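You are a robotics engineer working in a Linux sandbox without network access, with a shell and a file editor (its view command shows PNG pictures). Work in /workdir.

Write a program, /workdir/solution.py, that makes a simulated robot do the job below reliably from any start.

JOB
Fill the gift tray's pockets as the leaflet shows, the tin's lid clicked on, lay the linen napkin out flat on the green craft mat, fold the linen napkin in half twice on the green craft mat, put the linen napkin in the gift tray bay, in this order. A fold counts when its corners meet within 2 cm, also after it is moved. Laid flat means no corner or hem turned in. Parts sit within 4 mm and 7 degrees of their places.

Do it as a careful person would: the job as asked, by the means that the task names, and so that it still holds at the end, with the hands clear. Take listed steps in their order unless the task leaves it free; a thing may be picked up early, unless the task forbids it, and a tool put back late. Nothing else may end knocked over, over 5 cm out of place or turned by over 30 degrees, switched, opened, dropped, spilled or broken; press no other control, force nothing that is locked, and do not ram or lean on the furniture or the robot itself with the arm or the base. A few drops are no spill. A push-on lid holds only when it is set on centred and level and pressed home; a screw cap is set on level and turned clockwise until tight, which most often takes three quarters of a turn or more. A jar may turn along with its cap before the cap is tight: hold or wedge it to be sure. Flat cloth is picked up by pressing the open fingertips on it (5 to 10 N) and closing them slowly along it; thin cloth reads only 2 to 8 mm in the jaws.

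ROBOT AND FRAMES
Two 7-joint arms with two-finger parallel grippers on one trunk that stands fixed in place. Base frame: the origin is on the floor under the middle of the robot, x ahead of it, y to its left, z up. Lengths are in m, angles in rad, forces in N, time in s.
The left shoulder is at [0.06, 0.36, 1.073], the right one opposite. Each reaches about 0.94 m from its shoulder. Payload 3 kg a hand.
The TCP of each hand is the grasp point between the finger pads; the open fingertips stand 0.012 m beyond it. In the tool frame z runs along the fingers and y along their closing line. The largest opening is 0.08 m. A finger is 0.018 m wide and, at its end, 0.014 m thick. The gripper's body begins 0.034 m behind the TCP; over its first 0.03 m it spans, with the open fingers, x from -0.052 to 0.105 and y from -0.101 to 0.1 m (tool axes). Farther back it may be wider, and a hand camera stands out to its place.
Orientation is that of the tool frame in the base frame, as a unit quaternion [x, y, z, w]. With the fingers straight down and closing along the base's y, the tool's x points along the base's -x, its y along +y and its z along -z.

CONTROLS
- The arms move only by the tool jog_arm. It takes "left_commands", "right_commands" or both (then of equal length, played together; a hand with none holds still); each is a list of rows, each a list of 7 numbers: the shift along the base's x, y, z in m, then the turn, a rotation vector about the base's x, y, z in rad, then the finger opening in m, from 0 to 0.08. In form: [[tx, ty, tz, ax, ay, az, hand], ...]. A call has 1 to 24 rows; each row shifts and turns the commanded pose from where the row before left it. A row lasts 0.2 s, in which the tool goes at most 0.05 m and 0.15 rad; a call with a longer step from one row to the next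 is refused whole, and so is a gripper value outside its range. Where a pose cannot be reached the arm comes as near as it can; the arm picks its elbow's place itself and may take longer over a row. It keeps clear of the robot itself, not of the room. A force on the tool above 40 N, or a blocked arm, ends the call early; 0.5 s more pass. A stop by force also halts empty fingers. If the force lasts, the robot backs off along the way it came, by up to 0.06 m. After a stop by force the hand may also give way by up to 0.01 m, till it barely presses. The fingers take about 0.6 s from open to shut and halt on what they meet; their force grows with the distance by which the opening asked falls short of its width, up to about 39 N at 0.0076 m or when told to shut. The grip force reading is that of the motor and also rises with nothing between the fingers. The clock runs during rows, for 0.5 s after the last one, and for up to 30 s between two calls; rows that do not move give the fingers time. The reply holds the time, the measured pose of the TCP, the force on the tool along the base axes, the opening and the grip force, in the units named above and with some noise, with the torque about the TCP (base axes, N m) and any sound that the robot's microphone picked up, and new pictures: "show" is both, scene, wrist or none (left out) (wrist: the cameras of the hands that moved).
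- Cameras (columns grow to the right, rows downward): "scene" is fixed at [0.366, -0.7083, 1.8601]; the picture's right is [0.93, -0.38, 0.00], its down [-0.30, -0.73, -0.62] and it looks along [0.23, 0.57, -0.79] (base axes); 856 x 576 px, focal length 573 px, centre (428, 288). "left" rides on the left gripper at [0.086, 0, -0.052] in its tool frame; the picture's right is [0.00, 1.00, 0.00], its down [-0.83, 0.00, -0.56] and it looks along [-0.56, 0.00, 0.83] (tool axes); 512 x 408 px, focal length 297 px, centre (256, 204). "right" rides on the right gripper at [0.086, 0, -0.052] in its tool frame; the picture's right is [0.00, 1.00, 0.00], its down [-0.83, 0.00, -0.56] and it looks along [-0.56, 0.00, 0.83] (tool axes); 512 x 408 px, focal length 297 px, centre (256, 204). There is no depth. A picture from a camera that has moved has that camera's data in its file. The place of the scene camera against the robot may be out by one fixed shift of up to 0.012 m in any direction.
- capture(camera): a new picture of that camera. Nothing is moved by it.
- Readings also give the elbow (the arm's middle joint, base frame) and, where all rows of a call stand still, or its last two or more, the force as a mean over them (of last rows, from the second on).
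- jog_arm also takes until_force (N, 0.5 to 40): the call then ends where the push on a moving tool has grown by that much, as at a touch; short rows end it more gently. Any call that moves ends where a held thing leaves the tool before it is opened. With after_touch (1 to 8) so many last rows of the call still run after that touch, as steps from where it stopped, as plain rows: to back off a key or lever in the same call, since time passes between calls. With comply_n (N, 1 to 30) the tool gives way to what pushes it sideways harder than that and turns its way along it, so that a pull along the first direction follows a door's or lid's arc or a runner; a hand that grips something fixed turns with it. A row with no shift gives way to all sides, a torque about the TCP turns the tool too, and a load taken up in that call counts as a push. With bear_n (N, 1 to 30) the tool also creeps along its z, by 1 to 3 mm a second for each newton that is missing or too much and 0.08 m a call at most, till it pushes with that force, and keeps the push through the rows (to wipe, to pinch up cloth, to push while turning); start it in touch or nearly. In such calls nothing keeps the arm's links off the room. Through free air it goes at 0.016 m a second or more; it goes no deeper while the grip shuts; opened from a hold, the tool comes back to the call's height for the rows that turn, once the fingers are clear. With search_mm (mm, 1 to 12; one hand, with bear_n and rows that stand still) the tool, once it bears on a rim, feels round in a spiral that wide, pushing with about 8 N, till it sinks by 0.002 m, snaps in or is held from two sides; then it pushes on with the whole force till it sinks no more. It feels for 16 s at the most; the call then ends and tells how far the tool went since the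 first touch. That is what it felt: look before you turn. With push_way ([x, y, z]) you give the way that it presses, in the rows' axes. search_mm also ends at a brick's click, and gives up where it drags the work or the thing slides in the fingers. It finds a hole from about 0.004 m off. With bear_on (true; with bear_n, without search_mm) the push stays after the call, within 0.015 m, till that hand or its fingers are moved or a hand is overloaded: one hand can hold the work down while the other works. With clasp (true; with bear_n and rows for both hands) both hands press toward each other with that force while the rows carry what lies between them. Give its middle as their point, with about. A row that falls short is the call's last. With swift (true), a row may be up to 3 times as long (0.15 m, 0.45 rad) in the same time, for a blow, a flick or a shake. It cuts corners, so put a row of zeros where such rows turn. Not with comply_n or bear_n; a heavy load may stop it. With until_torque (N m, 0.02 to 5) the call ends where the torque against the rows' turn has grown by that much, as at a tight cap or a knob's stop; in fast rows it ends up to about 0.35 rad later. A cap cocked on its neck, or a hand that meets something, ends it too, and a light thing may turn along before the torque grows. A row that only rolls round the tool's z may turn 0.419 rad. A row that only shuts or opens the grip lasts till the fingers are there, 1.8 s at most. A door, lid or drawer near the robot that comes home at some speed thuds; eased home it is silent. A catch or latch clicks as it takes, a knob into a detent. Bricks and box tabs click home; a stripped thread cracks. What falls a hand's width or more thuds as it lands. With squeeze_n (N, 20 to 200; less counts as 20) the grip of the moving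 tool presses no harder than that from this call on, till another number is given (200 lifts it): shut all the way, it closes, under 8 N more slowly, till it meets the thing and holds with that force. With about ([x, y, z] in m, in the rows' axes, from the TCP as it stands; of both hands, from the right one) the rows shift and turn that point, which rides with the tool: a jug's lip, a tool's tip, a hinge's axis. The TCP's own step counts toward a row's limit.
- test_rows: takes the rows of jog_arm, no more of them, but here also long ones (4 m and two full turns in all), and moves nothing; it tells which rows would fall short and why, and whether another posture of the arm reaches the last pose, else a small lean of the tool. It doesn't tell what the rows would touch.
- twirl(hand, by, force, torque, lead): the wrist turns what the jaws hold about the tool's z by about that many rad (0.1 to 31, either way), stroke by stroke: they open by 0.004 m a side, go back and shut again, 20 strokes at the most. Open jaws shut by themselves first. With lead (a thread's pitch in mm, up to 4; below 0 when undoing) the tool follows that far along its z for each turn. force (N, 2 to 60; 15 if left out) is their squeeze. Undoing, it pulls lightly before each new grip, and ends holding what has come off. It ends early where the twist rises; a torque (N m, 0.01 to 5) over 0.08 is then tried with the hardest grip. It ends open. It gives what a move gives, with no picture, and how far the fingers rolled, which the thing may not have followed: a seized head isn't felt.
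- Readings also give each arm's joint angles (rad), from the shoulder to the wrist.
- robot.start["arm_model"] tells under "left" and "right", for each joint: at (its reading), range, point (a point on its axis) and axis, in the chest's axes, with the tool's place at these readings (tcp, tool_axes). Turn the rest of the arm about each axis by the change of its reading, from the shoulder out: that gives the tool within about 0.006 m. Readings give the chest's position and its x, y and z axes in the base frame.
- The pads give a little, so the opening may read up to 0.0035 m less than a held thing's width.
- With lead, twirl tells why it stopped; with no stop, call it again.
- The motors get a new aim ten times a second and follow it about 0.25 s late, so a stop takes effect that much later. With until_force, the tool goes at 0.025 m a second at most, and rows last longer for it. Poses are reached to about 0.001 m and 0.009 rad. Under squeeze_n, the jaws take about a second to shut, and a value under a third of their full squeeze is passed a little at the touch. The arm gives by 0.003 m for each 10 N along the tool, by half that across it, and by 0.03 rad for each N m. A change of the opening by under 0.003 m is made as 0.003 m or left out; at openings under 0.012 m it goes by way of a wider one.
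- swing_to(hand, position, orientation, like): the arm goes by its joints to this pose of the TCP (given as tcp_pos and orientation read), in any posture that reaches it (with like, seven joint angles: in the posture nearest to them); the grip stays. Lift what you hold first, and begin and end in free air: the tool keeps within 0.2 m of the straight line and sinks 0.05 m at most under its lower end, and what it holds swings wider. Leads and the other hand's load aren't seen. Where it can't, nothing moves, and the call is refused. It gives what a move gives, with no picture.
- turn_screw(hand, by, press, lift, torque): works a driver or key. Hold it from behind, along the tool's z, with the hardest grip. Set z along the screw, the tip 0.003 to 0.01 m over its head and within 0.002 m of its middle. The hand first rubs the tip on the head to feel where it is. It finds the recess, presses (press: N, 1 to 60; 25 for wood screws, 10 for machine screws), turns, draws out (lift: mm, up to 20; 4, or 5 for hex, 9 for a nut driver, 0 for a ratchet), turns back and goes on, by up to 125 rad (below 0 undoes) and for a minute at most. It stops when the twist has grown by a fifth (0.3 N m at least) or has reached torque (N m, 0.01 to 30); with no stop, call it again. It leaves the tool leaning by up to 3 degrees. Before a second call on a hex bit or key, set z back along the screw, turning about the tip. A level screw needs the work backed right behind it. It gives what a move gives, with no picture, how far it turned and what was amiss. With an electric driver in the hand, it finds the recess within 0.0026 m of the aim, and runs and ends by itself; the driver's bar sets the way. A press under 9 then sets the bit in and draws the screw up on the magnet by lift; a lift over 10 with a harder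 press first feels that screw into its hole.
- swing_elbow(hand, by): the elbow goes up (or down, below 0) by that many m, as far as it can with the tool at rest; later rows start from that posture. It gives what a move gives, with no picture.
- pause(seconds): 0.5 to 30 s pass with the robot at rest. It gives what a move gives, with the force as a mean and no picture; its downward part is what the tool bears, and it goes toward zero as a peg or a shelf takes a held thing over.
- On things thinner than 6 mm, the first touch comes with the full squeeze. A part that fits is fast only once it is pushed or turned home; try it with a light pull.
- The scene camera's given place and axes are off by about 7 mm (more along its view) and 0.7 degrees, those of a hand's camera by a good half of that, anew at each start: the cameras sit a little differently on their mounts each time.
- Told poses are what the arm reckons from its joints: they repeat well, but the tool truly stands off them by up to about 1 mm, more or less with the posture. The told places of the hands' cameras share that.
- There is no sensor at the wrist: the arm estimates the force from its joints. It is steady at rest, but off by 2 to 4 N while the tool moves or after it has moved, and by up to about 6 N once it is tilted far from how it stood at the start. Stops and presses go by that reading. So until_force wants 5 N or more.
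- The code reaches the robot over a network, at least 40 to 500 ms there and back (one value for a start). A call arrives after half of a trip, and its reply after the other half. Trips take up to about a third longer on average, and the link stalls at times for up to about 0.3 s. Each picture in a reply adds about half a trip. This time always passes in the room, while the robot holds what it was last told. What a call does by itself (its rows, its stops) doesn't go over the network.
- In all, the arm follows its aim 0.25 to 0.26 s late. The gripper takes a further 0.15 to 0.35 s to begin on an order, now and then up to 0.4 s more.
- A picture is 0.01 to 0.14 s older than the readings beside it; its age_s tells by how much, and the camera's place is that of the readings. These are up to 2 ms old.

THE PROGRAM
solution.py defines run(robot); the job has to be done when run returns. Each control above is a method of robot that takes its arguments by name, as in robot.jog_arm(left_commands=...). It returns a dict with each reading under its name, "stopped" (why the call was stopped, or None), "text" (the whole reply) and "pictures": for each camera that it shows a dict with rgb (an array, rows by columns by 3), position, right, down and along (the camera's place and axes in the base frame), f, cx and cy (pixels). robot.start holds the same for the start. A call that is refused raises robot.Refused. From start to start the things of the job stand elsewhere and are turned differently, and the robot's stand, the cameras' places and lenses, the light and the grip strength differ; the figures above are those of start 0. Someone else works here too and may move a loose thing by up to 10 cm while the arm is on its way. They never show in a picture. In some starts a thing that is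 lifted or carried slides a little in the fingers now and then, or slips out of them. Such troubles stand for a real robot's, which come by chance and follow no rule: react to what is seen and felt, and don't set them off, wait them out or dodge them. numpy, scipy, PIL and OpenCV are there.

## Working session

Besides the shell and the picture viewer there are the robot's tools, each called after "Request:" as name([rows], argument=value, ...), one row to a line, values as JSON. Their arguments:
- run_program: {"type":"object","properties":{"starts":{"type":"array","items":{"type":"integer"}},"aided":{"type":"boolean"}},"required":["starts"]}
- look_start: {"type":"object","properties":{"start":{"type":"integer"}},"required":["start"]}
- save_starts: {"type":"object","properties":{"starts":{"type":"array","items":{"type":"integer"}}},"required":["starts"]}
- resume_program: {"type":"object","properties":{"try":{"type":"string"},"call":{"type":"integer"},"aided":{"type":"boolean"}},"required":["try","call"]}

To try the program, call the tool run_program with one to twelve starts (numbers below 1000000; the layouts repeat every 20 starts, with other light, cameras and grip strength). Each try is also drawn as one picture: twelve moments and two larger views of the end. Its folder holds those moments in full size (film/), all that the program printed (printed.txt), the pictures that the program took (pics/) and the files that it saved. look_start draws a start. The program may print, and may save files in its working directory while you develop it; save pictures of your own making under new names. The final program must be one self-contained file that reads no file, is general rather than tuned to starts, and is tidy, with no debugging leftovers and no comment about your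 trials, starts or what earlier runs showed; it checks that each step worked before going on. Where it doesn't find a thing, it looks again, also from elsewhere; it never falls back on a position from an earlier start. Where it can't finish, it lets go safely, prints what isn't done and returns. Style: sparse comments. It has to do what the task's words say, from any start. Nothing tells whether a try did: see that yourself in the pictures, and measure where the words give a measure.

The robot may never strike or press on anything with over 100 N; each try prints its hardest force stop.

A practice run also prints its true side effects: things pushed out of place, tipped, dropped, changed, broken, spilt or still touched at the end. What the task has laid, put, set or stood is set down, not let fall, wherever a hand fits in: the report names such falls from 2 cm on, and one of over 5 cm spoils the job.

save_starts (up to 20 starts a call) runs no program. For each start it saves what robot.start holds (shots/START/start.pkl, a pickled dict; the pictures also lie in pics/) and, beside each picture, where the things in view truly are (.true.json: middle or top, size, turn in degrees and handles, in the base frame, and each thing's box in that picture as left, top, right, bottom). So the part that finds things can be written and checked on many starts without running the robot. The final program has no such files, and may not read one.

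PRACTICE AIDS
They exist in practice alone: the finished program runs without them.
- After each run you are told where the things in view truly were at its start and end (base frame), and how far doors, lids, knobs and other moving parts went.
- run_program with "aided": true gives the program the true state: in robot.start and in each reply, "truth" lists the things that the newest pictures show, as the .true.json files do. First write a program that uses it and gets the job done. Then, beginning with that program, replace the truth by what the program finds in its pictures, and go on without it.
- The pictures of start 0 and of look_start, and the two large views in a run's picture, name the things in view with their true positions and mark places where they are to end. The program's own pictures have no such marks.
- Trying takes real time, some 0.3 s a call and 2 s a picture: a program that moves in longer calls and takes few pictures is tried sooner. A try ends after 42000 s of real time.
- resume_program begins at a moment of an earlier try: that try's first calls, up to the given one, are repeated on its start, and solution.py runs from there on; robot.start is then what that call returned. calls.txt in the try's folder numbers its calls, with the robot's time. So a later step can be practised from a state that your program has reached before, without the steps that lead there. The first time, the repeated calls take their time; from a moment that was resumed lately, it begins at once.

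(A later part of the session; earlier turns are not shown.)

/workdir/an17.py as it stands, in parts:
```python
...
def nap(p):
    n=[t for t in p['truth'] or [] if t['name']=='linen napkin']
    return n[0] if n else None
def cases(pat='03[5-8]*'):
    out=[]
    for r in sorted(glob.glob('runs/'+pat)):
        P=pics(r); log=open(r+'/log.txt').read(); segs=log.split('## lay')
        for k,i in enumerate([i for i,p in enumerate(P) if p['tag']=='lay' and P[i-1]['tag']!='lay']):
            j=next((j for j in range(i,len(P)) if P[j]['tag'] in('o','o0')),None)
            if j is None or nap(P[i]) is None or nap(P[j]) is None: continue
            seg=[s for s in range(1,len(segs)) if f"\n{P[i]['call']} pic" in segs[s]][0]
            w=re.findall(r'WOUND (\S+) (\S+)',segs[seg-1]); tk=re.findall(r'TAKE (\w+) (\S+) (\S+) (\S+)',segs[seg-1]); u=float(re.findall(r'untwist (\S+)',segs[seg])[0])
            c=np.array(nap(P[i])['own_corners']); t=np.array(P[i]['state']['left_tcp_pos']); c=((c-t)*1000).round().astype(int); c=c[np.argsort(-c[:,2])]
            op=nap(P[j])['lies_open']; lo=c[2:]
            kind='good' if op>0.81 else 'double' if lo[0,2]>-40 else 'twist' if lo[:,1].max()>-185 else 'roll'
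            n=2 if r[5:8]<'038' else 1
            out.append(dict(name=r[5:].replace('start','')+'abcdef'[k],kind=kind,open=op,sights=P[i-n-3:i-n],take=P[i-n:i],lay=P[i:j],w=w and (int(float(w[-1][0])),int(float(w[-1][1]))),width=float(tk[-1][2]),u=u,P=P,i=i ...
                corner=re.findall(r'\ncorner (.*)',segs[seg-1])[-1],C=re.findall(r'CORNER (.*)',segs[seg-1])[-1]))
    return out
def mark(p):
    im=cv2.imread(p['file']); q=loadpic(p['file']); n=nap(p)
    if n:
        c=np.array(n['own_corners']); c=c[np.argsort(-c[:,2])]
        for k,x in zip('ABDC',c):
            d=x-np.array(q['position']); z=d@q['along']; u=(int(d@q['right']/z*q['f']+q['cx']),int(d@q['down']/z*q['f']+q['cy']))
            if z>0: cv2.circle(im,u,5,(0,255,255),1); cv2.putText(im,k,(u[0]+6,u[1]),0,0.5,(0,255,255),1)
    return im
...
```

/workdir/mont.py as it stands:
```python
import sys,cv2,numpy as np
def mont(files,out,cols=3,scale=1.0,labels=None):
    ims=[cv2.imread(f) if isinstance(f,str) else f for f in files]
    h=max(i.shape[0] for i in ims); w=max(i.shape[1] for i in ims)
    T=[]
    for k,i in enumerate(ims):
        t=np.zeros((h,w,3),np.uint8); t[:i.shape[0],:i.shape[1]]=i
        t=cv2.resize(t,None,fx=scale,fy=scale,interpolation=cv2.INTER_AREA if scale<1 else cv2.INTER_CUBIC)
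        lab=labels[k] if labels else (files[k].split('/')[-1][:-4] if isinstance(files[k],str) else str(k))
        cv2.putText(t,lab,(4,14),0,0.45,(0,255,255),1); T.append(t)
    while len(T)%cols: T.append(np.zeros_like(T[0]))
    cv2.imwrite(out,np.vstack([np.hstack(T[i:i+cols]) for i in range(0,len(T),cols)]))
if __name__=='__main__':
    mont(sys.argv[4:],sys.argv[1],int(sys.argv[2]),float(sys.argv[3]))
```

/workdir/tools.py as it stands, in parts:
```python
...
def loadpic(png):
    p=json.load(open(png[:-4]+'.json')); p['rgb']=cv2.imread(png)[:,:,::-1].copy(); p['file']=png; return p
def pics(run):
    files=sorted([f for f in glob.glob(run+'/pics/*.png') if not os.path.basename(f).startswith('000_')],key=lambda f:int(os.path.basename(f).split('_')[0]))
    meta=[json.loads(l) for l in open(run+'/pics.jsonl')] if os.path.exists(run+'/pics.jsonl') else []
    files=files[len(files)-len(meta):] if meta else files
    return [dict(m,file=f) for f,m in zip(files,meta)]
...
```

View /workdir/v/a.png

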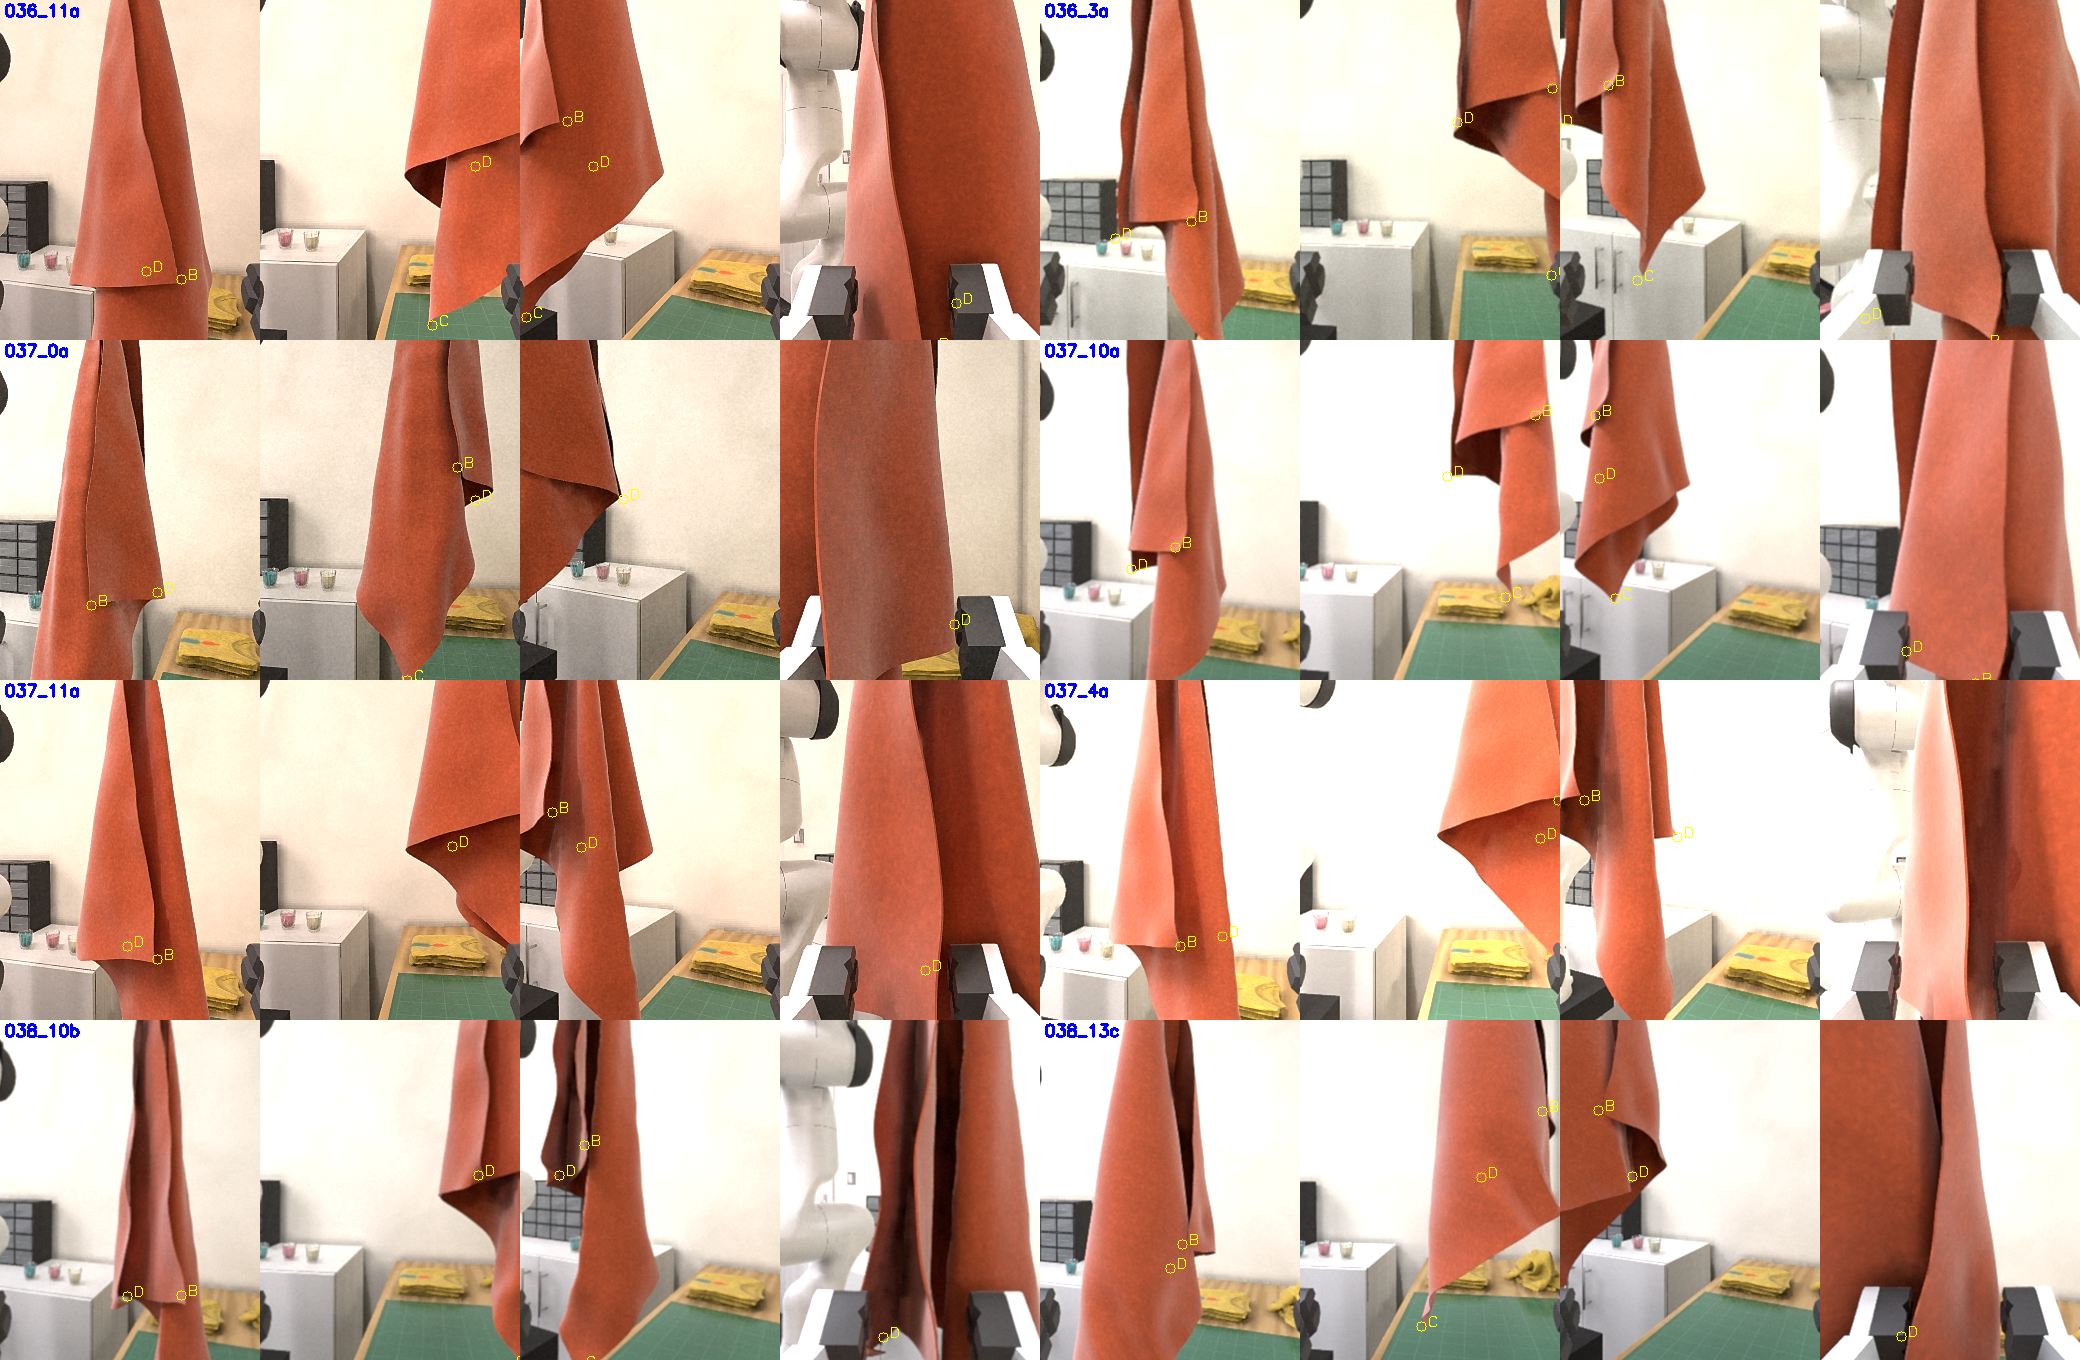

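```bash
cd /workdir; cat src/x24.py src/x23.py src/x22.py; cat src/tray.py; cat lg.sh
```

```text
TRIALS = [(0.08, 0.005, 0.0065), (0.08, 0.0027, 0.0065), (0.08, 0.008, 0.0065), (0.08, 0.005, 0.0033), (0.06, 0.008, 0.0065), (0.08, 0.005, 0.013)]
def ends(bottom):
    c = own(); top = [i for i in range(4) if i not in bottom]
    return np.array([c[sorted(l, key=lambda i: c[i, 0])] for l in (top, bottom)])[..., :2] * 1000
def trial(nap, shape, bottom):
    rig = nap.rig; tag('X'); a = ends(bottom)
    pinches, lean = nap.strip_pinches(shape)
    nap.pinch(*pinches, above=0.04, step=V['step'], lift=False); b = ends(bottom); w = [rig.width(h) for h in HANDS]
    d = ((b - a)[..., 0] * [1, -1]).round().astype(int)
    log('TRIAL', V['b2'], V['press'], V['step'], 'before', (a[0] - a[1]).round().tolist(), 'len', (a[:, 1, 0] - a[:, 0, 0]).round(), 'moved', d.tolist(), 'side', (b - a)[..., 1].round().tolist(), w)
    print('%d/%d/%d:' % (V['b2'] * 1e3, V['press'] * 1e3, V['step'] * 1e3), *d.ravel(), 'w%d' % (w[0] * 1e4), end='; ')
    rows = [[0, 0, 0, 0, 0, 0.02 * (-1) ** i, o] for i, o in enumerate([*np.linspace(0.014, 0.08, 9), 0.08, 0.08, 0.08])]
    rig.play({h: rows for h in HANDS}); rig.grip.update({h: OPEN for h in HANDS})
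    rig.travel({h: (rig.aim[h][0] + [0, FLANK[h] * y, z],) for h, y, z in zip(HANDS, (0, 0), (0.04, 0.04))})
    rig.travel({'right': (rig.aim['right'][0] + [0, -0.16, 0.1],)})
    return nap.survey(shape.centre, 0.38, MAT + 0.003)
@guarded
def run(robot):
    k = which(robot); i = ORDER.index(k); V.update(wall=1900, inner=[0.03, 0.04][i % 2]); rig, nap = begin(robot)
    tag('o'); shape = nap.flatten(nap.survey(nap.tray.world([0.21, 0.065])), True); print('@%d' % rig.ncall, end=' ')
    bottom = list(np.argsort(own()[:, 0])[:2])
    shape = nap.first_fold(shape); dbg_gaps(2); logquad(shape)
    shape = nap.turn_strip(shape); dbg_gaps(2); logquad(shape)
    for j in range(3):
        V['b2'], V['press'], V['step'] = TRIALS[(i + 2 * j + (i // 6) * (j > 0)) % 6]
        shape = logquad(trial(nap, shape, bottom))
    V['b2'], V['press'], V['step'] = TRIALS[[0, 2, 3][i % 3]]; a = ends(bottom); log('before', (a[0] - a[1]).round().tolist(), 'len', (a[:, 1, 0] - a[:, 0, 0]).round())
    print('pre', (a[0] - a[1])[:, 0].round().astype(int), end=' ')
    shape = nap.second_fold(shape); dbg_gaps(); logquad(shape)
    closeups(nap, shape); transfer(nap, shape)
VAR = {k: dict(t=['corner', 'pleat', 'corner', 'edge'][i % 4], inner=[0.03, 0.04][(i // 2) % 2], b2=[0.05, 0.07, 0.06][i % 3], fill=i % 2 == 0) for i, k in enumerate(ORDER)}
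@guarded
def run(robot):
    V.update(VAR[which(robot)]); log(V); rig, nap = begin(robot, V['fill'])
    tag('o'); shape = nap.flatten(nap.survey(nap.tray.world([0.21, 0.065])), True); print('@%d' % rig.ncall, V['t'], end=' ')
    folds(nap, shape)
VAR = {k: dict(f2=['one', 'two', 'one'][i % 3], inner=[0.025, 0.035, 0.05][(i // 3) % 3], b2=[0.05, 0.075][i % 2], roll=30) for i, k in enumerate(ORDER)}
@guarded
def run(robot):
    V.update(VAR[which(robot)]); log(V); rig, nap = begin(robot)
    tag('o'); shape = nap.flatten(nap.survey(nap.tray.world([0.21, 0.065])), True); print('@%d' % rig.ncall, end=' ')
    folds(nap, shape)


# ---------------------------------------------------------------- filling the tray

CRUISE = 0.815
SEATS = {TIN: (None, RIM, FLOOR), CUP: (None, RIM, FLOOR), MATCHBOX: (None, RIM, FLOOR), VIAL: (None, RIM, FLOOR),
         LID: (TIN, FLOOR + 0.04, FLOOR + 0.031), CANDLE: (CUP, FLOOR + 0.034, FLOOR + 0.005)}


def clearance(points, pos, rot, opening):
    """How far the tops of standing things are from the gripper's fingers and body."""
    x, y, z = rot.inv().apply(points - pos).T
    y = np.abs(y)
    boxes = [(np.abs(x) - 0.011, y - opening / 2 - 0.014 - 0.3 * np.clip(0.005 - z, 0, 0.04), z - TIPS),
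             (np.abs(x) - 0.036, y - 0.101, z + 0.034), (np.abs(x - 0.0265) - 0.0785, y - 0.05, z + 0.034)]
    return min((norm(np.maximum(b, 0), axis=0) + np.minimum(np.max(b, axis=0), 0)).min() for b in map(np.array, boxes))


class Packer:
    """The right hand's work on the tray."""

    def __init__(self, rig):
        self.rig, self.rim, self.wood, self.brown = rig, None, None, None
        self.loose, self.seated, self.clutter, self.source = {}, {}, np.zeros((0, 3)), None

    @property
    def tray(self):
        return Frame(self.rim[:2], self.rim[5], TRAY)

    # ------------------------------------------------------------ looking

    def view_at(self, hand, pos, yaw, lean=None):
        rig = self.rig
        while lean is not None and not 0.24 < stretch(hand, pos, upright(yaw, lean)) < 0.68:
            pos = pos + at(heading(radial(hand, pos)), 0) * (0.01 if stretch(hand, pos, upright(yaw, lean)) < 0.4 else -0.01)
        rig.travel(*rig.route(hand, pos, yaw, lean))
        rig.untwist(hand)
        return rig.look(hand)

    def view_down(self, hand, xy, height):
        lean = np.radians(-25)
        return self.view_at(hand, viewpoint(at(xy, BENCH + height), 0.0, lean), 0.0, lean)

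    def find_tray(self):
        before = [] if self.rim is None else [(self.rim[:2], 0.45)]
        for xy, height in before + [((0.48, -0.18), 0.54), ((0.5, 0.05), 0.54), ((0.5, -0.42), 0.54), ((0.6, -0.1), 0.45)]:
            view = self.view_down("right", xy, height)
            rim = locate_tray(view, self.rim)
            if rim is not None:
                self.rim = rim
                return view
        raise Trouble("the tray was not found")

    def calibrate(self, hand, views, slack):
        """Finds how the camera really sits on the hand, from views of the tray from several sides."""
        x, share = fit(POCKETS, views, self.rim, slack, (12, 8, 5, 3, 2, 2), np.zeros(6))
        log("calibrated", hand, x, share)  #DBG
        if share < 0.7:
            raise Trouble(f"the {hand} camera's views of the tray do not agree")
        self.rig.mount[hand] = x[6:]
        self.brown = np.median(Chart(self.tray.world(BAY), 0.07, 0.004).draw(views[-1], redness(views[-1].rgb), FLOOR))
        return x[:6]

    def prepare(self):
        rig = self.rig
        rig.go("left", [0.45, 0.5, 1.05])
        views = [self.find_tray()]
        for x, turn in ((0.08, 1.4), (0.03, 0.0), (0.0, -1.1)):
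            xy = self.tray.world([x, ROW])
            views.append(self.view_at("right", at(xy, 0.9), radial("right", xy) + turn))
        overviews = self.overviews()
        self.rim = self.calibrate("right", views + overviews, LEVEL)
        self.take_stock(overviews)
        rig.travel(*rig.route("right", at(self.tray.world([0.03, -0.4]), 0.95), 0.0))
        xy = self.tray.world([0.05, 0.03])
        self.calibrate("left", [self.view_at("left", at(xy, 0.92), radial("left", xy) + turn) for turn in (0.8, -0.9)]
                       + [self.view_down("left", self.tray.world([0, 0.1]), 0.42)], np.zeros(6))
        rig.travel(*rig.route("left", at(self.tray.world([0.1, 0.55]), 1.1), 0.0))

    def overviews(self):
        return [self.view_down("right", self.tray.world(xy), 0.36) for xy in ([0.09, -0.17], [0.0, -0.3])]

    def take_stock(self, views):
        """Notes where the loose parts stand and what else could be in the hand's way."""
        tray, view = self.tray, views[0]
        chart = Chart(tray.world([0.03, -0.26]), 0.09, 0.004)
        self.wood = np.median(tints(chart.draw(view, view.light, BENCH)).reshape(-1, 3), 0)
        self.loose = {}
        for part in sorted(set(PARTS) - set(self.seated), key=(LID, TIN, CANDLE, MATCHBOX, CUP, VIAL).index):
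            pose = part.locate(views, self.wood, Frame(tray.world([0.04, -0.2]), tray.yaw, (0.22, 0.24)), self.others(part).values())
            dbg_part("stock", part, pose)  #DBG
            if pose is not None:
                self.loose[part] = pose
        chart, points = Chart(tray.world([0.08, -0.25]), 0.36, 0.01), []
        for view in views:
            tint = tints(chart.draw(view, view.light, BENCH + 0.03)) - self.wood
            red_or_blue = (tint[..., 0] > 0.36) | ((tint[..., 0] < -0.3) & (tint[..., 1] < -0.38))
            xy = chart.xy[ndimage.binary_opening(red_or_blue & (chart.draw(view, view.clear, BENCH + 0.03) > 0.99))]
            points += [at(p, BENCH + 0.06) for p in xy if not tray.holds(p) and all(norm(p - o[:2]) > 0.05 for o in self.loose.values())]
        strip = np.array([[at(tray.world([x, y]), BENCH) for y in np.arange(-0.3, -0.09, 0.01)] for x in np.arange(0.15, 0.36, 0.005)])
        bench = views[0].sample(wooden(views[0], self.wood), views[0].project(strip)).mean(1)
        edge = strip[np.flatnonzero(np.r_[1, bench] > 0.4).max().clip(0, len(strip) - 1), 0]
        log("leaflet", edge, "clutter", len(points))  #DBG
        points += [edge + at(np.array([0.5 * z, y]) @ tray.axes, z) for y in np.arange(-0.12, 0.32, 0.02) for z in np.arange(0.02, 0.2, 0.02)]
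        self.clutter = np.array(points)

    def others(self, part):
        return {p: pose for p, pose in (self.loose | self.seated).items() if p is not part}

    def check_tray(self, view):
        contours = [c for c, part in zip(POCKETS, (None, MATCHBOX, VIAL, TIN, CUP)) if part not in self.seated]
        rim, share = fit(contours, [view], self.rim, [0.002, 0.002, 0, 0, 0, 0.01], (6, 4, 2))
        log("tray", (rim[:6] - self.rim)[[0, 1, 5]] * 1000, round(share, 2))  #DBG
        if share < 0.18:
            raise Trouble("the tray has moved")

    def refind_tray(self):
        """Follows the tray, and what sits in it, if it has been moved."""
        rim, before = self.rim, self.tray
        self.find_tray()
        log("refound", (self.rim - rim)[[0, 1, 5]] * 1000)  #DBG
        if norm(self.rim[:2] - rim[:2]) < 0.003 and abs(wrap(self.rim[5] - rim[5])) < 0.025:
            self.rim = rim
        for pose in self.seated.values():
            pose[:2] = self.tray.world(before.local(pose))

    # ------------------------------------------------------------ moves

    def move(self, *stations, **options):
        stopped = self.rig.travel(*stations, **options)
        if stopped:
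            raise Trouble(f"a move ended early: {stopped}")

    def strain(self, pos, yaw, lean, opening, obstacles):
        """How unsuitable a pose of the hand is."""
        rot = upright(yaw, lean)
        reach = [stretch("right", at(pos, z), rot) for z in (pos[2], 0.86)]
        if wrist_room("right", pos, yaw) < 0.25 or min(reach) < 0.188 or max(reach) > 0.692:
            return 1e4
        return ((max(0.018 - clearance(obstacles, pos, rot, opening), 0) / 0.005) ** 2 + (max(0.25 - min(reach), 0) / 0.03) ** 2
                + ((yaw - radial("right", pos)) / 1.6) ** 2 + (lean / 0.25) ** 2)

    def plan(self, part, pose, goal):
        """The hand's height over the part's foot, its lean, its yaws at both places and the width that it grips."""
        obstacles = np.vstack([self.clutter] + [placed(o, p.outline(p.height)) for p, o in self.others(part).items()])
        rim = [at(self.tray.world(TRAY * s), RIM) for t in np.linspace(-1, 1, 25) for s in ((t, -1), (1, t), (-1, t))]
        yaws = np.radians(np.arange(-180, 271, 15 if part.round else 90))
        options = []
        for lean in np.radians([0, -10, 10, -20, 20, -28]):
            above = part.clear + TIPS * np.cos(lean) + 0.009 * abs(np.sin(lean))
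            for side in (0,) if part.round else (0, 1):
                width, chosen = 2 * part.half[1 - side], []
                for place, gap, near in ((pose, 0.02, np.vstack([obstacles, rim])), (goal, 0.008, obstacles)):
                    turns = yaws if part.round else yaws[side::2] + wrap(place[5], np.pi)
                    chosen.append(min((self.strain(place[:3] + UP * above, yaw, lean, width + gap, near), yaw) for yaw in turns))
                options.append((chosen[0][0] + chosen[1][0] + side, above, lean, chosen[0][1], chosen[1][1], width))
        log("plan", part.name, np.array(min(options)))  #DBG
        if min(options)[0] >= 1e4:
            raise Trouble(f"the {part.name} is out of reach")
        return min(options)[1:]

    def carry(self, pos, yaw, lean, grip=None):
        """Goes over the standing things, swinging wide of the shoulder."""
        rig = self.rig
        start, yaw0 = rig.pos("right"), rig.yaw("right")
        tilt = (upright(yaw0, lean).inv() * rig.rot("right")).as_rotvec()
        stations = []
        for t in np.arange(1, 7) / 6:
            place, turn = start + t * (pos - start), yaw0 + t * (yaw - yaw0)
            rot = upright(turn, lean) * Rot.from_rotvec(tilt * (1 - t))
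            while t < 1 and stretch("right", place, rot) < 0.22:
                place = place + at(heading(radial("right", place)), 0) * 0.01
            stations.append({"right": (place, rot, grip)})
        self.move(*stations, pace=0.035)

    def in_hand(self, part, view, near):
        """The part's pose in the hand's own axes, as the view shows it."""
        pos, rot = self.rig.pos("right"), self.rig.rot("right")
        pose, share = part.fit([view], pose_of(pos + rot.apply(near[0]), rot * near[1]), LOOSE, (16, 10, 5, 3, 3))
        log("in hand", part.name, share, np.degrees(pose[3:6]))  #DBG
        dbg_part("hand", part, pose)  #DBG
        if share < 0.45:
            raise Trouble(f"the {part.name} is not between the fingers")
        return self.to_hand(pose)

    def to_hand(self, pose):
        back = self.rig.rot("right").inv()
        return back.apply(pose[:3] - self.rig.pos("right")), back * attitude(pose)

    def goal(self, part):
        base, _, floor = SEATS[part]
        xy = self.tray.world(part.pocket) if base is None else self.seated[base][:2]
        return np.r_[xy, floor, 0, 0, self.rim[5] + SQUARE]

    def take(self, part):
        rig, known = self.rig, self.loose[part]
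        above, lean, yaw, yaw_there, width = self.plan(part, known, self.goal(part))
        self.carry(at(known, max(CRUISE + 0.03, BENCH + above + 0.07)), yaw, lean, min(width + 0.022, OPEN))
        pose, share = part.fit([rig.look("right")], known, LEVEL, (14, 8, 4, 2))
        log("refind", part.name, share)  #DBG
        dbg_part("near", part, pose)  #DBG
        if share < 0.6:
            raise Trouble(f"the {part.name} has moved")
        rot = upright(yaw + pose[5] - known[5], lean)
        self.move({"right": (at(pose, BENCH + part.height + 0.025), rot)})
        self.move({"right": (at(pose, BENCH + above),)}, until_force=9)
        if abs(self.in_hand(part, rig.look("right"), self.to_hand(pose))[0][1]) > 0.005:
            raise Trouble(f"the {part.name} has moved")
        self.move({"right": (None, None, 0.0)}, squeeze_n=part.squeeze)
        self.source = rig.pos("right"), rig.yaw("right"), lean
        if abs(rig.width("right") - width) > 0.005:
            raise Trouble(f"the {part.name} was not gripped")
        foot, turn = self.to_hand(pose)
        held = foot * [1, 0, 1], turn
        shown = self.in_hand(part, rig.look("right"), held)
        self.move({"right": (at(pose, CRUISE + above),)}, pace=0.025)
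        self.carry(at(self.goal(part), CRUISE + above), yaw_there, lean)
        return held, shown

    def slid(self, part, view, held, shown):
        """The hold as it is now: the one that was taken, changed by what the view shows to have changed."""
        now = self.in_hand(part, view, shown)
        middle = UP * part.height / 2
        shift, turn = now[0] + now[1].apply(middle) - shown[0] - shown[1].apply(middle), now[1] * shown[1].inv()
        log("slid", shift * 1000, np.degrees(turn.as_rotvec()))  #DBG
        shift = shift if norm(shift) > 0.003 else np.zeros(3)
        turned = turn * held[1] if turn.magnitude() > 0.08 else held[1]
        return held[0] + held[1].apply(middle) + shift - turned.apply(middle), turned

    def aim(self, part, held, z):
        """The hand's pose that has the held part upright over its place, with its foot at z."""
        rot, goal = self.rig.rot("right"), self.goal(part)
        pose = pose_of(np.zeros(3), rot * held[1])
        rot = Rot.from_rotvec([0, 0, 0 if part.round else wrap(goal[5] - pose[5], np.pi)]) * Rot.from_rotvec(at(-pose[3:5], 0)) * rot
        return at(goal, z) - rot.apply(held[0]), rot

    def sink(self, part, taken, shown):
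        """Lowers the part into its place; where it lands on the edge, it tries beside that."""
        rig, (_, mouth, floor) = self.rig, SEATS[part]
        view = rig.look("right")
        self.check_tray(view)
        self.move({"right": self.aim(part, self.slid(part, view, taken, shown), mouth + 0.008)}, pace=0.02)
        for aside in np.array([(0, 0), (-2.5, 0), (2.5, 0), (-5, 0), (0, 2.5), (0, -2.5), (5, 0), (-2.5, 2.5), (-2.5, -2.5), (-7.5, 0)]) / 1000:
            held = self.slid(part, rig.look("right"), taken, shown)
            pos, rot = self.aim(part, held, mouth + 0.003)
            self.move({"right": (pos + upright(rig.yaw("right")).apply(at(aside * [-1, 1], 0)), rot)}, pace=0.02)
            rig.travel({"right": (rig.aim["right"][0] - UP * (mouth - floor + 0.009),)}, pace=0.004, until_force=12)
            foot = rig.pos("right") + rig.rot("right").apply(held[0])
            log("landed", aside, (foot - self.goal(part)[:3]) * 1000)  #DBG
            if foot[2] < floor + 0.008:
                return
            print("~" + part.name, end=" ")  #DBG
            self.move({"right": (rig.pos("right") + UP * (mouth + 0.008 - foot[2]),)}, pace=0.01)
        raise Trouble(f"the {part.name} does not go into its place")

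    def let_go(self):
        rig = self.rig
        rig.go("right", grip=max(rig.width("right") + 0.012, 0.03))
        rig.travel({"right": (at(rig.pos("right"), 0.88),)}, pace=0.025)
        self.source = None

    def put(self, part, taken, shown):
        rig = self.rig
        self.sink(part, taken, shown)
        if part is LID:
            rig.travel({"right": (rig.pos("right") - UP * 0.02,)}, pace=0.002, until_force=25)
        self.let_go()
        pose, share = part.fit([rig.look("right")], self.goal(part), [0.003, 0.003, 0, 0, 0, 0.1])
        log("seated", part.name, round(share, 2), (pose - self.goal(part))[[0, 1, 5]] * 1000)  #DBG
        dbg_part("seated", part, pose)  #DBG
        if share < 0.25:
            raise Trouble(f"the {part.name} is not in its place")
        self.seated[part] = pose
        del self.loose[part]

    def click_lid(self):
        """Presses the lid with the shut fingertips till it is heard or felt to be home."""
        rig, pose = self.rig, self.seated[TIN]
        for force, aside in ((32, 0), (39, 0), (36, 0.014), (36, -0.014)):
            xy = pose[:2] + aside * heading(rig.yaw("right"))
            rig.travel({"right": (at(xy, 0.83), upright(rig.yaw("right")), 0.0)}, {"right": (at(xy, 0.817),)})
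            rig.travel({"right": (at(xy, 0.785),)}, pace=0.002, until_force=force)
            height = rig.pos("right")[2] - TIPS - SEATS[LID][2] - LID.height
            log("pressed", height, rig.heard)  #DBG
            rig.travel({"right": (at(xy, 0.86),)})
            if "snap" in rig.heard or (force > 32 and not aside and abs(height) < 0.001):
                return
        raise Trouble("the lid does not click on")

    def set_back(self):
        """Returns what the fingers still hold to where it was taken."""
        rig = self.rig
        if self.source is not None and rig.width("right") > 0.005:
            pos, yaw, lean = self.source
            if norm(rig.pos("right") - pos) > 0.004:
                rig.go("right", at(rig.pos("right"), pos[2] - BENCH + CRUISE))
                self.carry(pos + UP * (CRUISE - BENCH), yaw, lean)
                rig.go("right", pos + UP * 0.02)
                rig.travel({"right": (pos - UP * 0.002,)}, pace=0.005, until_force=9)
        self.let_go()
        rig.go("right", grip=OPEN)

    def fill(self):
        for part in PARTS:
            for _ in range(6):
                tag(part.name)  #DBG
                try:
                    if part not in self.loose:
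                        raise Trouble(f"the {part.name} was not found")
                    self.put(part, *self.take(part))
                    break
                except Trouble as trouble:
                    log("TROUBLE", trouble); print("!", part.name, str(trouble)[-70:-45] if "early" in str(trouble) else str(trouble)[-14:], end="; ")  #DBG
                    self.rig.look("right")  #DBG
                    self.set_back()
                    self.refind_tray()
                    self.take_stock(self.overviews())
            else:
                raise Trouble(f"the {part.name} could not be put in its place")
            if part is LID:
                self.click_lid()
#!/bin/bash
sed -E 's/ q\[[^]]*\]//g; s/\{.seconds.: 0.5\}//; s/stops so far: [0-9]+, the hardest at [0-9]+ N//; s/hand out of reach, approached as far as the arm can/OOR/; s/ w[0-9]+ jog//' "$@" | cut -c1-${W:-200}
```

```bash
cd /workdir; for d in runs/038*; do echo $d | cut -c6-; grep -E "^SHAPE o |^## S[23]|^## F1" $d/log.txt | grep -vE "area 0\.[0-6]" | sed -E 's/SHAPE o //; s/, / /g' | tr '\n' '|' | sed -E 's/\|## /  > /g; s/\|/\n/g'; done
```

```text
038_start0
[306 336 335 310] skew 15 dent 19.3 blunt [3 9 2 1] area 0.920 at [-10 19] open 0.93 true [302 338 334 329] 21 z [3 -1 3 18] top 28  > S2
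[333 330 333 332] skew 6 dent 5.2 blunt [4 5 2 1] area 0.984 at [1 2] open 1.0 true [329 336 335 335] 5 z [3 1 3 1] top 7  > F1
038_start1
[327 329 331 333] skew 23 dent 6.8 blunt [2 4 2 3] area 0.970 at [-2 -4] open 0.99 true [328 337 331 332] 18 z [1 1 1 1] top 6  > S2
[333 330 337 336] skew 4 dent 5.1 blunt [2 4 3 2] area 0.994 at [-1 2] open 0.99 true [332 338 337 336] 2 z [1 1 1 1] top 4  > F1
[333 335 317 298] skew 45 dent 14.3 blunt [4 19 4 7] area 0.906 at [-6 -2] open 0.92 true [321 316 306 270] 28 z [2 1 1 2] top 24  > S2
[320 325 310 296] skew -14 dent 7.3 blunt [1 2 4 1] area 0.876 at [13 20] open 0.89 true [321 332 314 267] 6 z [1 1 1 1] top 14
[325 309 331 318] skew 5 dent 4.7 blunt [1 4 2 5] area 0.918 at [3 -3] open 0.92 true [324 300 334 300] -3 z [1 1 1 1] top 8  > S2
[326 302 332 315] skew -21 dent 5.0 blunt [2 0 1 4] area 0.907 at [9 6] open 0.9 true [324 291 334 298] -26 z [1 1 1 1] top 13  > S2
[327 306 332 313] skew -20 dent 3.9 blunt [1 1 1 4] area 0.910 at [5 6] open 0.9 true [325 295 334 297] -25 z [1 1 1 1] top 11
038_start10
038_start11
[327 328 330 329] skew 15 dent 8.1 blunt [10 1 1 2] area 0.959 at [-9 7] open 0.97 true [320 326 331 333] 27 z [1 0 5 1] top 11  > S2
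[335 329 334 333] skew -3 dent 5.0 blunt [8 1 2 3] area 0.986 at [-2 1] open 0.99 true [328 329 334 337] 8 z [1 1 5 1] top 9  > S3
[335 328 334 333] skew -1 dent 3.2 blunt [5 1 2 4] area 0.986 at [-1 1] open 0.99 true [331 331 334 338] 7 z [1 1 5 1] top 7  > F1
038_start13
[327 335 330 323] skew 8 dent 6.2 blunt [2 3 5 7] area 0.962 at [-7 5] open 0.98 true [323 333 331 331] 10 z [1 3 1 1] top 9  > S2
[335 332 332 329] skew -1 dent 5.4 blunt [2 1 5 6] area 0.981 at [-3 2] open 1.0 true [330 334 333 336] 1 z [1 3 1 1] top 5  > F1
[326 335 331 314] skew 1 dent 42.4 blunt [3 5 2 55] area 0.916 at [-18 4] open 0.93 true [283 336 332 228] -120 z [1 0 5 6] top 27
[326 335 331 315] skew 1 dent 41.6 blunt [2 4 2 55] area 0.916 at [-18 4] open 0.93 true [283 336 332 228] -120 z [1 0 5 6] top 27  > S2
[329 331 334 317] skew -16 dent 43.1 blunt [3 3 1 56] area 0.919 at [-1 2] open 0.93 true [287 333 334 229] -133 z [1 1 2 5] top 27  > S2
[330 331 333 315] skew -17 dent 42.7 blunt [5 2 1 55] area 0.918 at [-2 2] open 0.93 true [286 333 334 228] -131 z [1 1 2 6] top 27
[328 324 330 330] skew 16 dent 7.7 blunt [10 6 2 2] area 0.956 at [-24 1] open 0.97 true [325 333 328 331] 9 z [3 -1 1 3] top 8
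[328 326 330 329] skew 15 dent 7.3 blunt [3 6 2 2] area 0.960 at [-26 0] open 0.97 true [325 333 328 331] 9 z [3 -1 1 3] top 8  > S2
[328 315 327 324] skew -18 dent 9.3 blunt [4 1 2 0] area 0.937 at [-1 2] open 0.96 true [325 329 328 330] -19 z [1 1 1 3] top 16  > S2
[327 316 328 325] skew -19 dent 8.8 blunt [4 1 1 1] area 0.941 at [-1 2] open 0.96 true [324 328 330 330] -19 z [1 1 1 2] top 16  > S2
[327 316 328 325] skew -18 dent 8.6 blunt [4 1 2 1] area 0.940 at [-1 2] open 0.96 true [325 328 330 329] -18 z [1 1 1 3] top 15
038_start14
[324 328 329 327] skew 26 dent 6.0 blunt [1 4 2 1] area 0.953 at [-1 -1] open 0.97 true [328 336 331 329] 20 z [1 1 1 1] top 6  > S2
[332 327 335 331] skew -5 dent 4.3 blunt [3 2 3 1] area 0.981 at [0 0] open 0.99 true [333 337 335 334] -4 z [1 1 1 1] top 4  > F1
[327 331 331 331] skew 15 dent 4.4 blunt [1 4 2 0] area 0.973 at [1 5] open 1.0 true [330 338 334 333] 13 z [1 1 1 1] top 6  > S2
[334 331 336 333] skew 5 dent 3.5 blunt [1 3 2 1] area 0.991 at [1 2] open 1.0 true [335 338 338 337] 4 z [1 1 1 1] top 4  > F1
[328 328 332 329] skew 16 dent 6.8 blunt [3 5 1 1] area 0.967 at [-17 5] open 0.98 true [328 337 333 332] 10 z [0 0 1 3] top 9  > S2
[330 323 329 329] skew -8 dent 6.5 blunt [5 1 1 1] area 0.960 at [-1 2] open 0.97 true [329 334 333 331] -9 z [1 1 1 4] top 14  > S3
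038_start3
[295 330 322 307] skew 37 dent 27.8 blunt [6 11 22 1] area 0.849 at [-18 17] open 0.86 true [315 338 334 270] 48 z [4 -1 3 11] top 27  > S2
[303 328 335 327] skew -18 dent 28.0 blunt [7 2 9 2] area 0.929 at [-2 4] open 0.94 true [327 337 336 305] -1 z [3 1 3 4] top 20  > S2
[326 326 330 331] skew -3 dent 7.9 blunt [7 2 6 4] area 0.961 at [-1 4] open 0.98 true [328 337 333 318] 0 z [3 1 3 1] top 13  > S3
[330 326 328 329] skew 2 dent 8.0 blunt [7 2 6 2] area 0.963 at [-1 4] open 0.98 true [330 337 332 322] 5 z [3 1 3 1] top 11  > S2
[329 325 331 331] skew -2 dent 8.5 blunt [7 2 5 2] area 0.966 at [0 4] open 0.98 true [329 338 333 324] 3 z [3 1 3 1] top 11
038_start4
[325 333 334 324] skew 22 dent 5.1 blunt [1 5 1 5] area 0.964 at [-6 5] open 0.98 true [324 335 334 330] 12 z [1 1 1 1] top 9  > S2
[335 334 335 334] skew 5 dent 3.5 blunt [1 5 1 4] area 0.996 at [0 0] open 1.0 true [334 337 336 336] -2 z [1 1 1 1] top 5  > F1
[289 337 253 277] skew 5 dent 19.4 blunt [18 7 1 13] area 0.733 at [-21 23] open 0.73 true [275 336 187 283] 91 z [0 1 1 5] top 37
038_start5
[322 331 331 328] skew 25 dent 7.3 blunt [2 5 2 3] area 0.960 at [-3 6] open 0.96 true [319 336 331 331] 20 z [1 1 2 1] top 13  > S2
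[334 330 336 338] skew 7 dent 5.9 blunt [2 3 2 2] area 0.998 at [-2 0] open 1.0 true [333 338 336 337] 6 z [1 1 2 1] top 5  > F1
038_start6
038_start8
[321 330 334 326] skew 24 dent 5.8 blunt [2 3 3 3] area 0.957 at [-4 6] open 0.97 true [318 336 335 332] 19 z [1 2 1 4] top 14  > S2
[332 328 336 332] skew 1 dent 4.7 blunt [4 3 3 1] area 0.984 at [0 1] open 0.99 true [332 336 337 335] 1 z [1 1 1 1] top 6  > F1
038_start9
[323 331 332 329] skew 23 dent 2.8 blunt [3 2 2 2] area 0.964 at [-9 4] open 0.97 true [329 328 332 330] 23 z [1 3 1 1] top 7  > S2
[333 330 336 334] skew 0 dent 3.6 blunt [3 1 4 3] area 0.990 at [-2 1] open 0.98 true [335 331 335 335] 1 z [1 2 1 1] top 5  > F1
[321 335 334 323] skew 16 dent 5.4 blunt [1 5 2 1] area 0.961 at [5 4] open 0.98 true [323 337 330 321] 21 z [4 1 16 1] top 16  > S2
[331 334 334 333] skew 4 dent 4.2 blunt [0 4 3 0] area 0.990 at [1 2] open 0.99 true [332 337 332 329] 11 z [4 1 16 1] top 16  > F1
```

```bash
cd /workdir; cat tools.py | head -60; python3 tools.py '038_start1' o,o0,o1,grab,lay 7 0.55
```

```text
import json,glob,os,sys,pickle,cv2,numpy as np
from mont import mont
np.set_printoptions(precision=4,suppress=True,linewidth=200)
def loadpic(png):
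    p=json.load(open(png[:-4]+'.json')); p['rgb']=cv2.imread(png)[:,:,::-1].copy(); p['file']=png; return p
def pics(run):
    files=sorted([f for f in glob.glob(run+'/pics/*.png') if not os.path.basename(f).startswith('000_')],key=lambda f:int(os.path.basename(f).split('_')[0]))
    meta=[json.loads(l) for l in open(run+'/pics.jsonl')] if os.path.exists(run+'/pics.jsonl') else []
    files=files[len(files)-len(meta):] if meta else files
    return [dict(m,file=f) for f,m in zip(files,meta)]
def load(mods):
    g={}
    src=''.join(open(f'/workdir/src/{m}.py').read() for m in mods)
    g.update(log=lambda *a:None,tag=lambda s:None,dump=lambda *a,**k:None)
    exec(compile(src,'src','exec'),g); return g
def sheet(runs,tags,out,cols=None,scale=0.5,cams=('left','right')):
    F=[];L=[]
    for r in runs:
        for p in pics(r):
            if p['cam'] in cams and (tags is None or any(p['tag']==t or (t.endswith('*') and p['tag'].startswith(t[:-1])) for t in tags)):
                F.append(p['file']);L.append(f"{r.split('start')[-1]} {p['tag']} #{p['call']}{p['cam'][0]}")
    mont(F,out,cols or 6,scale,L)
if __name__=='__main__':
    runs=sorted(sum([glob.glob('runs/'+x) for x in sys.argv[1].split(',')],[]),key=lambda r:(r.split('_')[0],int(''.join(c for c in r.split('start')[-1].split('_')[0] if c.isdigit()) or 0)))
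    sheet(runs,None if sys.argv[2]=='all' else sys.argv[2].split(','),'v/a.png',int(sys.argv[3]),float(sys.argv[4]))
```

View /workdir/v/a.png

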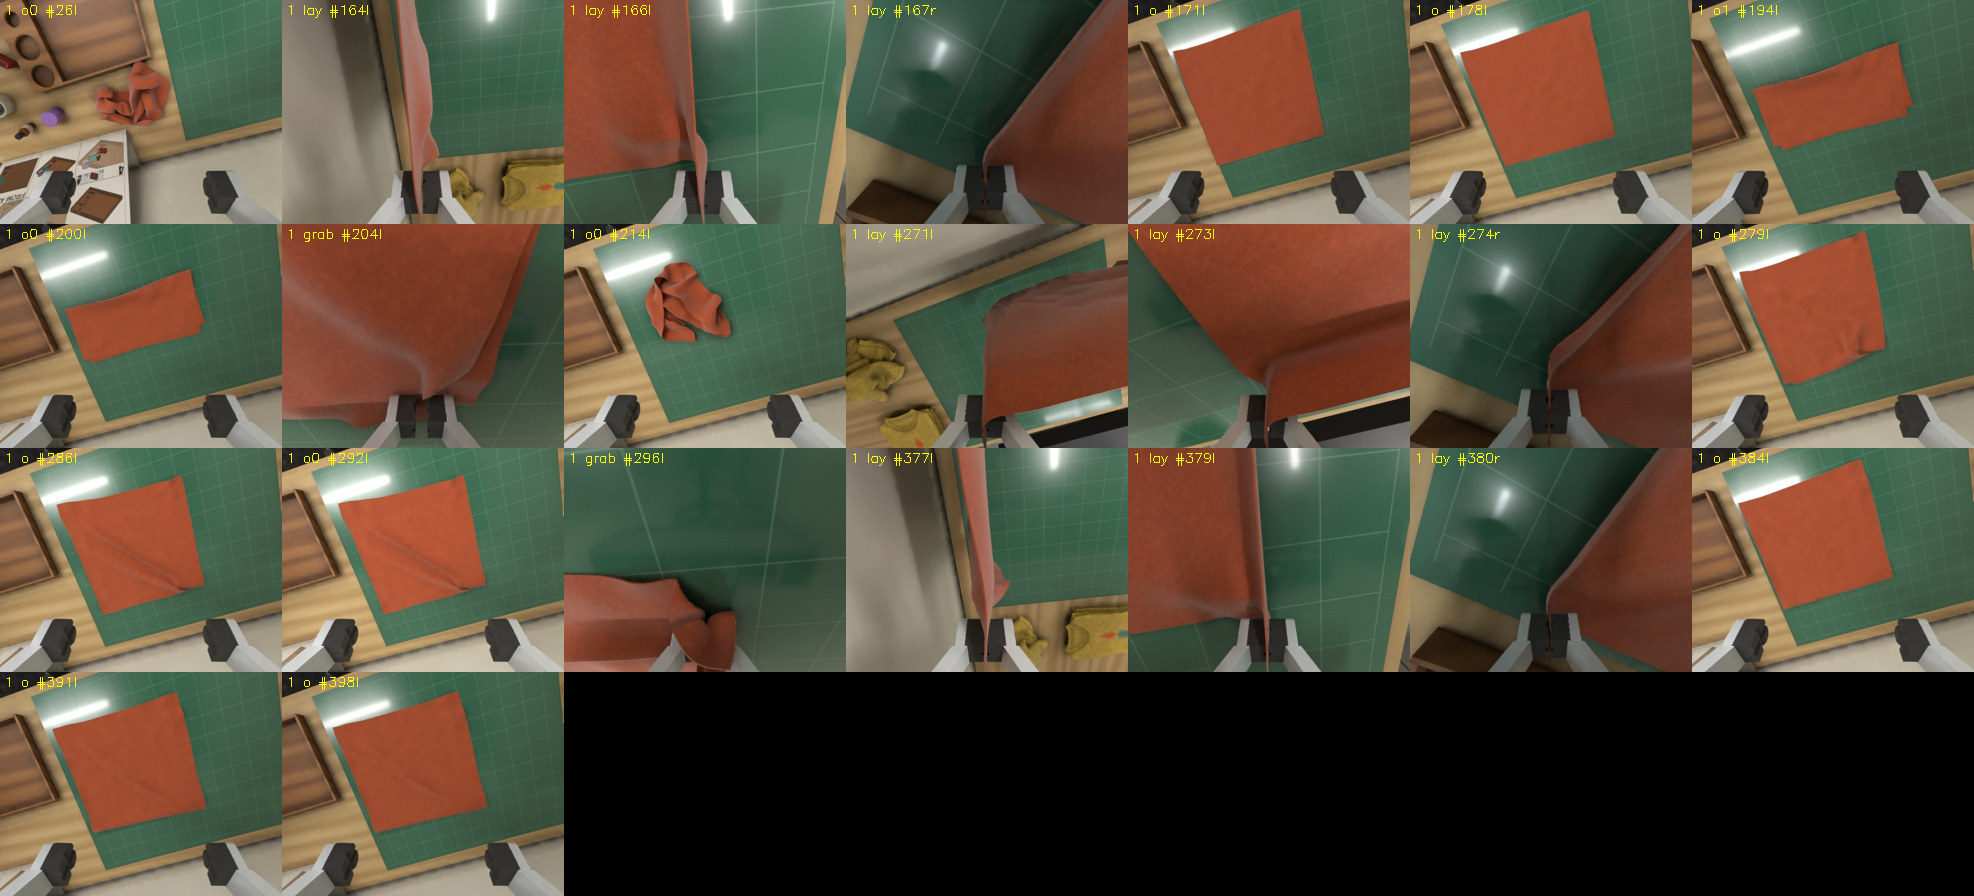

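```bash
cd /workdir; grep -E "^(178|194|214|279|286|384|391|398) pic" runs/038_start1/log.txt | cut -c1-220; grep -E "^SHAPE o " runs/038_start1/log.txt | cut -c1-120; python3 - <<'E'
from tools import *
P={p['call']:p for p in pics('runs/038_start1')}
rows=[]
for c in (279,286,384,398):
    p=P[c]; q=loadpic(p['file']); im=cv2.imread(p['file']); im=cv2.resize(cv2.convertScaleAbs(im,alpha=1.5),None,fx=2,fy=2,interpolation=cv2.INTER_CUBIC)
    n=[t for t in p['truth'] if t['name']=='linen napkin'][0]
    for k,x in enumerate(n['own_corners']):
        d=np.array(x)-np.array(q['position']); z=d@q['along']; u=(int(2*(d@q['right']/z*q['f']+q['cx'])),int(2*(d@q['down']/z*q['f']+q['cy'])))
        cv2.circle(im,u,5,(0,255,255),1); cv2.putText(im,str(k),(u[0]+6,u[1]),0,0.6,(0,255,255),1)
    rows.append(im[0:680,160:860])
cv2.imwrite('v/a.png',np.vstack([np.hstack(rows[:2]),np.hstack(rows[2:])]))
E
```

```text
178 pic left [[0.681, 0.02, 0.743], [0.684, 0.357, 0.743], [0.348, 0.36, 0.743], [0.343, 0.028, 0.743]] 0.99 0.746
194 pic left [[0.579, 0.026, 0.744], [0.602, 0.362, 0.743], [0.564, 0.378, 0.743], [0.58, 0.045, 0.743]] 0.5 0.759
214 pic left [[0.568, 0.175, 0.744], [0.405, 0.195, 0.757], [0.484, 0.244, 0.743], [0.395, 0.212, 0.744]] 0.28 0.792
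279 pic left [[0.609, 0.338, 0.743], [0.339, 0.349, 0.744], [0.334, 0.028, 0.744], [0.65, 0.035, 0.743]] 0.92 0.766
286 pic left [[0.651, 0.358, 0.743], [0.384, 0.362, 0.743], [0.356, 0.042, 0.743], [0.688, 0.046, 0.743]] 0.89 0.756
384 pic left [[0.346, 0.018, 0.743], [0.343, 0.342, 0.743], [0.643, 0.352, 0.743], [0.646, 0.018, 0.743]] 0.92 0.75
391 pic left [[0.354, 0.029, 0.743], [0.367, 0.353, 0.743], [0.665, 0.36, 0.743], [0.645, 0.027, 0.743]] 0.9 0.755
398 pic left [[0.35, 0.029, 0.743], [0.366, 0.354, 0.743], [0.663, 0.36, 0.743], [0.645, 0.026, 0.743]] 0.9 0.753
SHAPE o [327, 329, 331, 333] skew 23 dent 6.8 blunt [2, 4, 2, 3] area 0.970 at [-2, -4] open 0.99 true [328, 337, 331, 3
SHAPE o [333, 330, 337, 336] skew 4 dent 5.1 blunt [2, 4, 3, 2] area 0.994 at [-1, 2] open 0.99 true [332, 338, 337, 336
SHAPE o [333, 335, 317, 298] skew 45 dent 14.3 blunt [4, 19, 4, 7] area 0.906 at [-6, -2] open 0.92 true [321, 316, 306,
SHAPE o [320, 325, 310, 296] skew -14 dent 7.3 blunt [1, 2, 4, 1] area 0.876 at [13, 20] open 0.89 true [321, 332, 314, 
SHAPE o [325, 309, 331, 318] skew 5 dent 4.7 blunt [1, 4, 2, 5] area 0.918 at [3, -3] open 0.92 true [324, 300, 334, 300
SHAPE o [326, 302, 332, 315] skew -21 dent 5.0 blunt [2, 0, 1, 4] area 0.907 at [9, 6] open 0.9 true [324, 291, 334, 298
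SHAPE o [327, 306, 332, 313] skew -20 dent 3.9 blunt [1, 1, 1, 4] area 0.910 at [5, 6] open 0.9 true [325, 295, 334, 297
```

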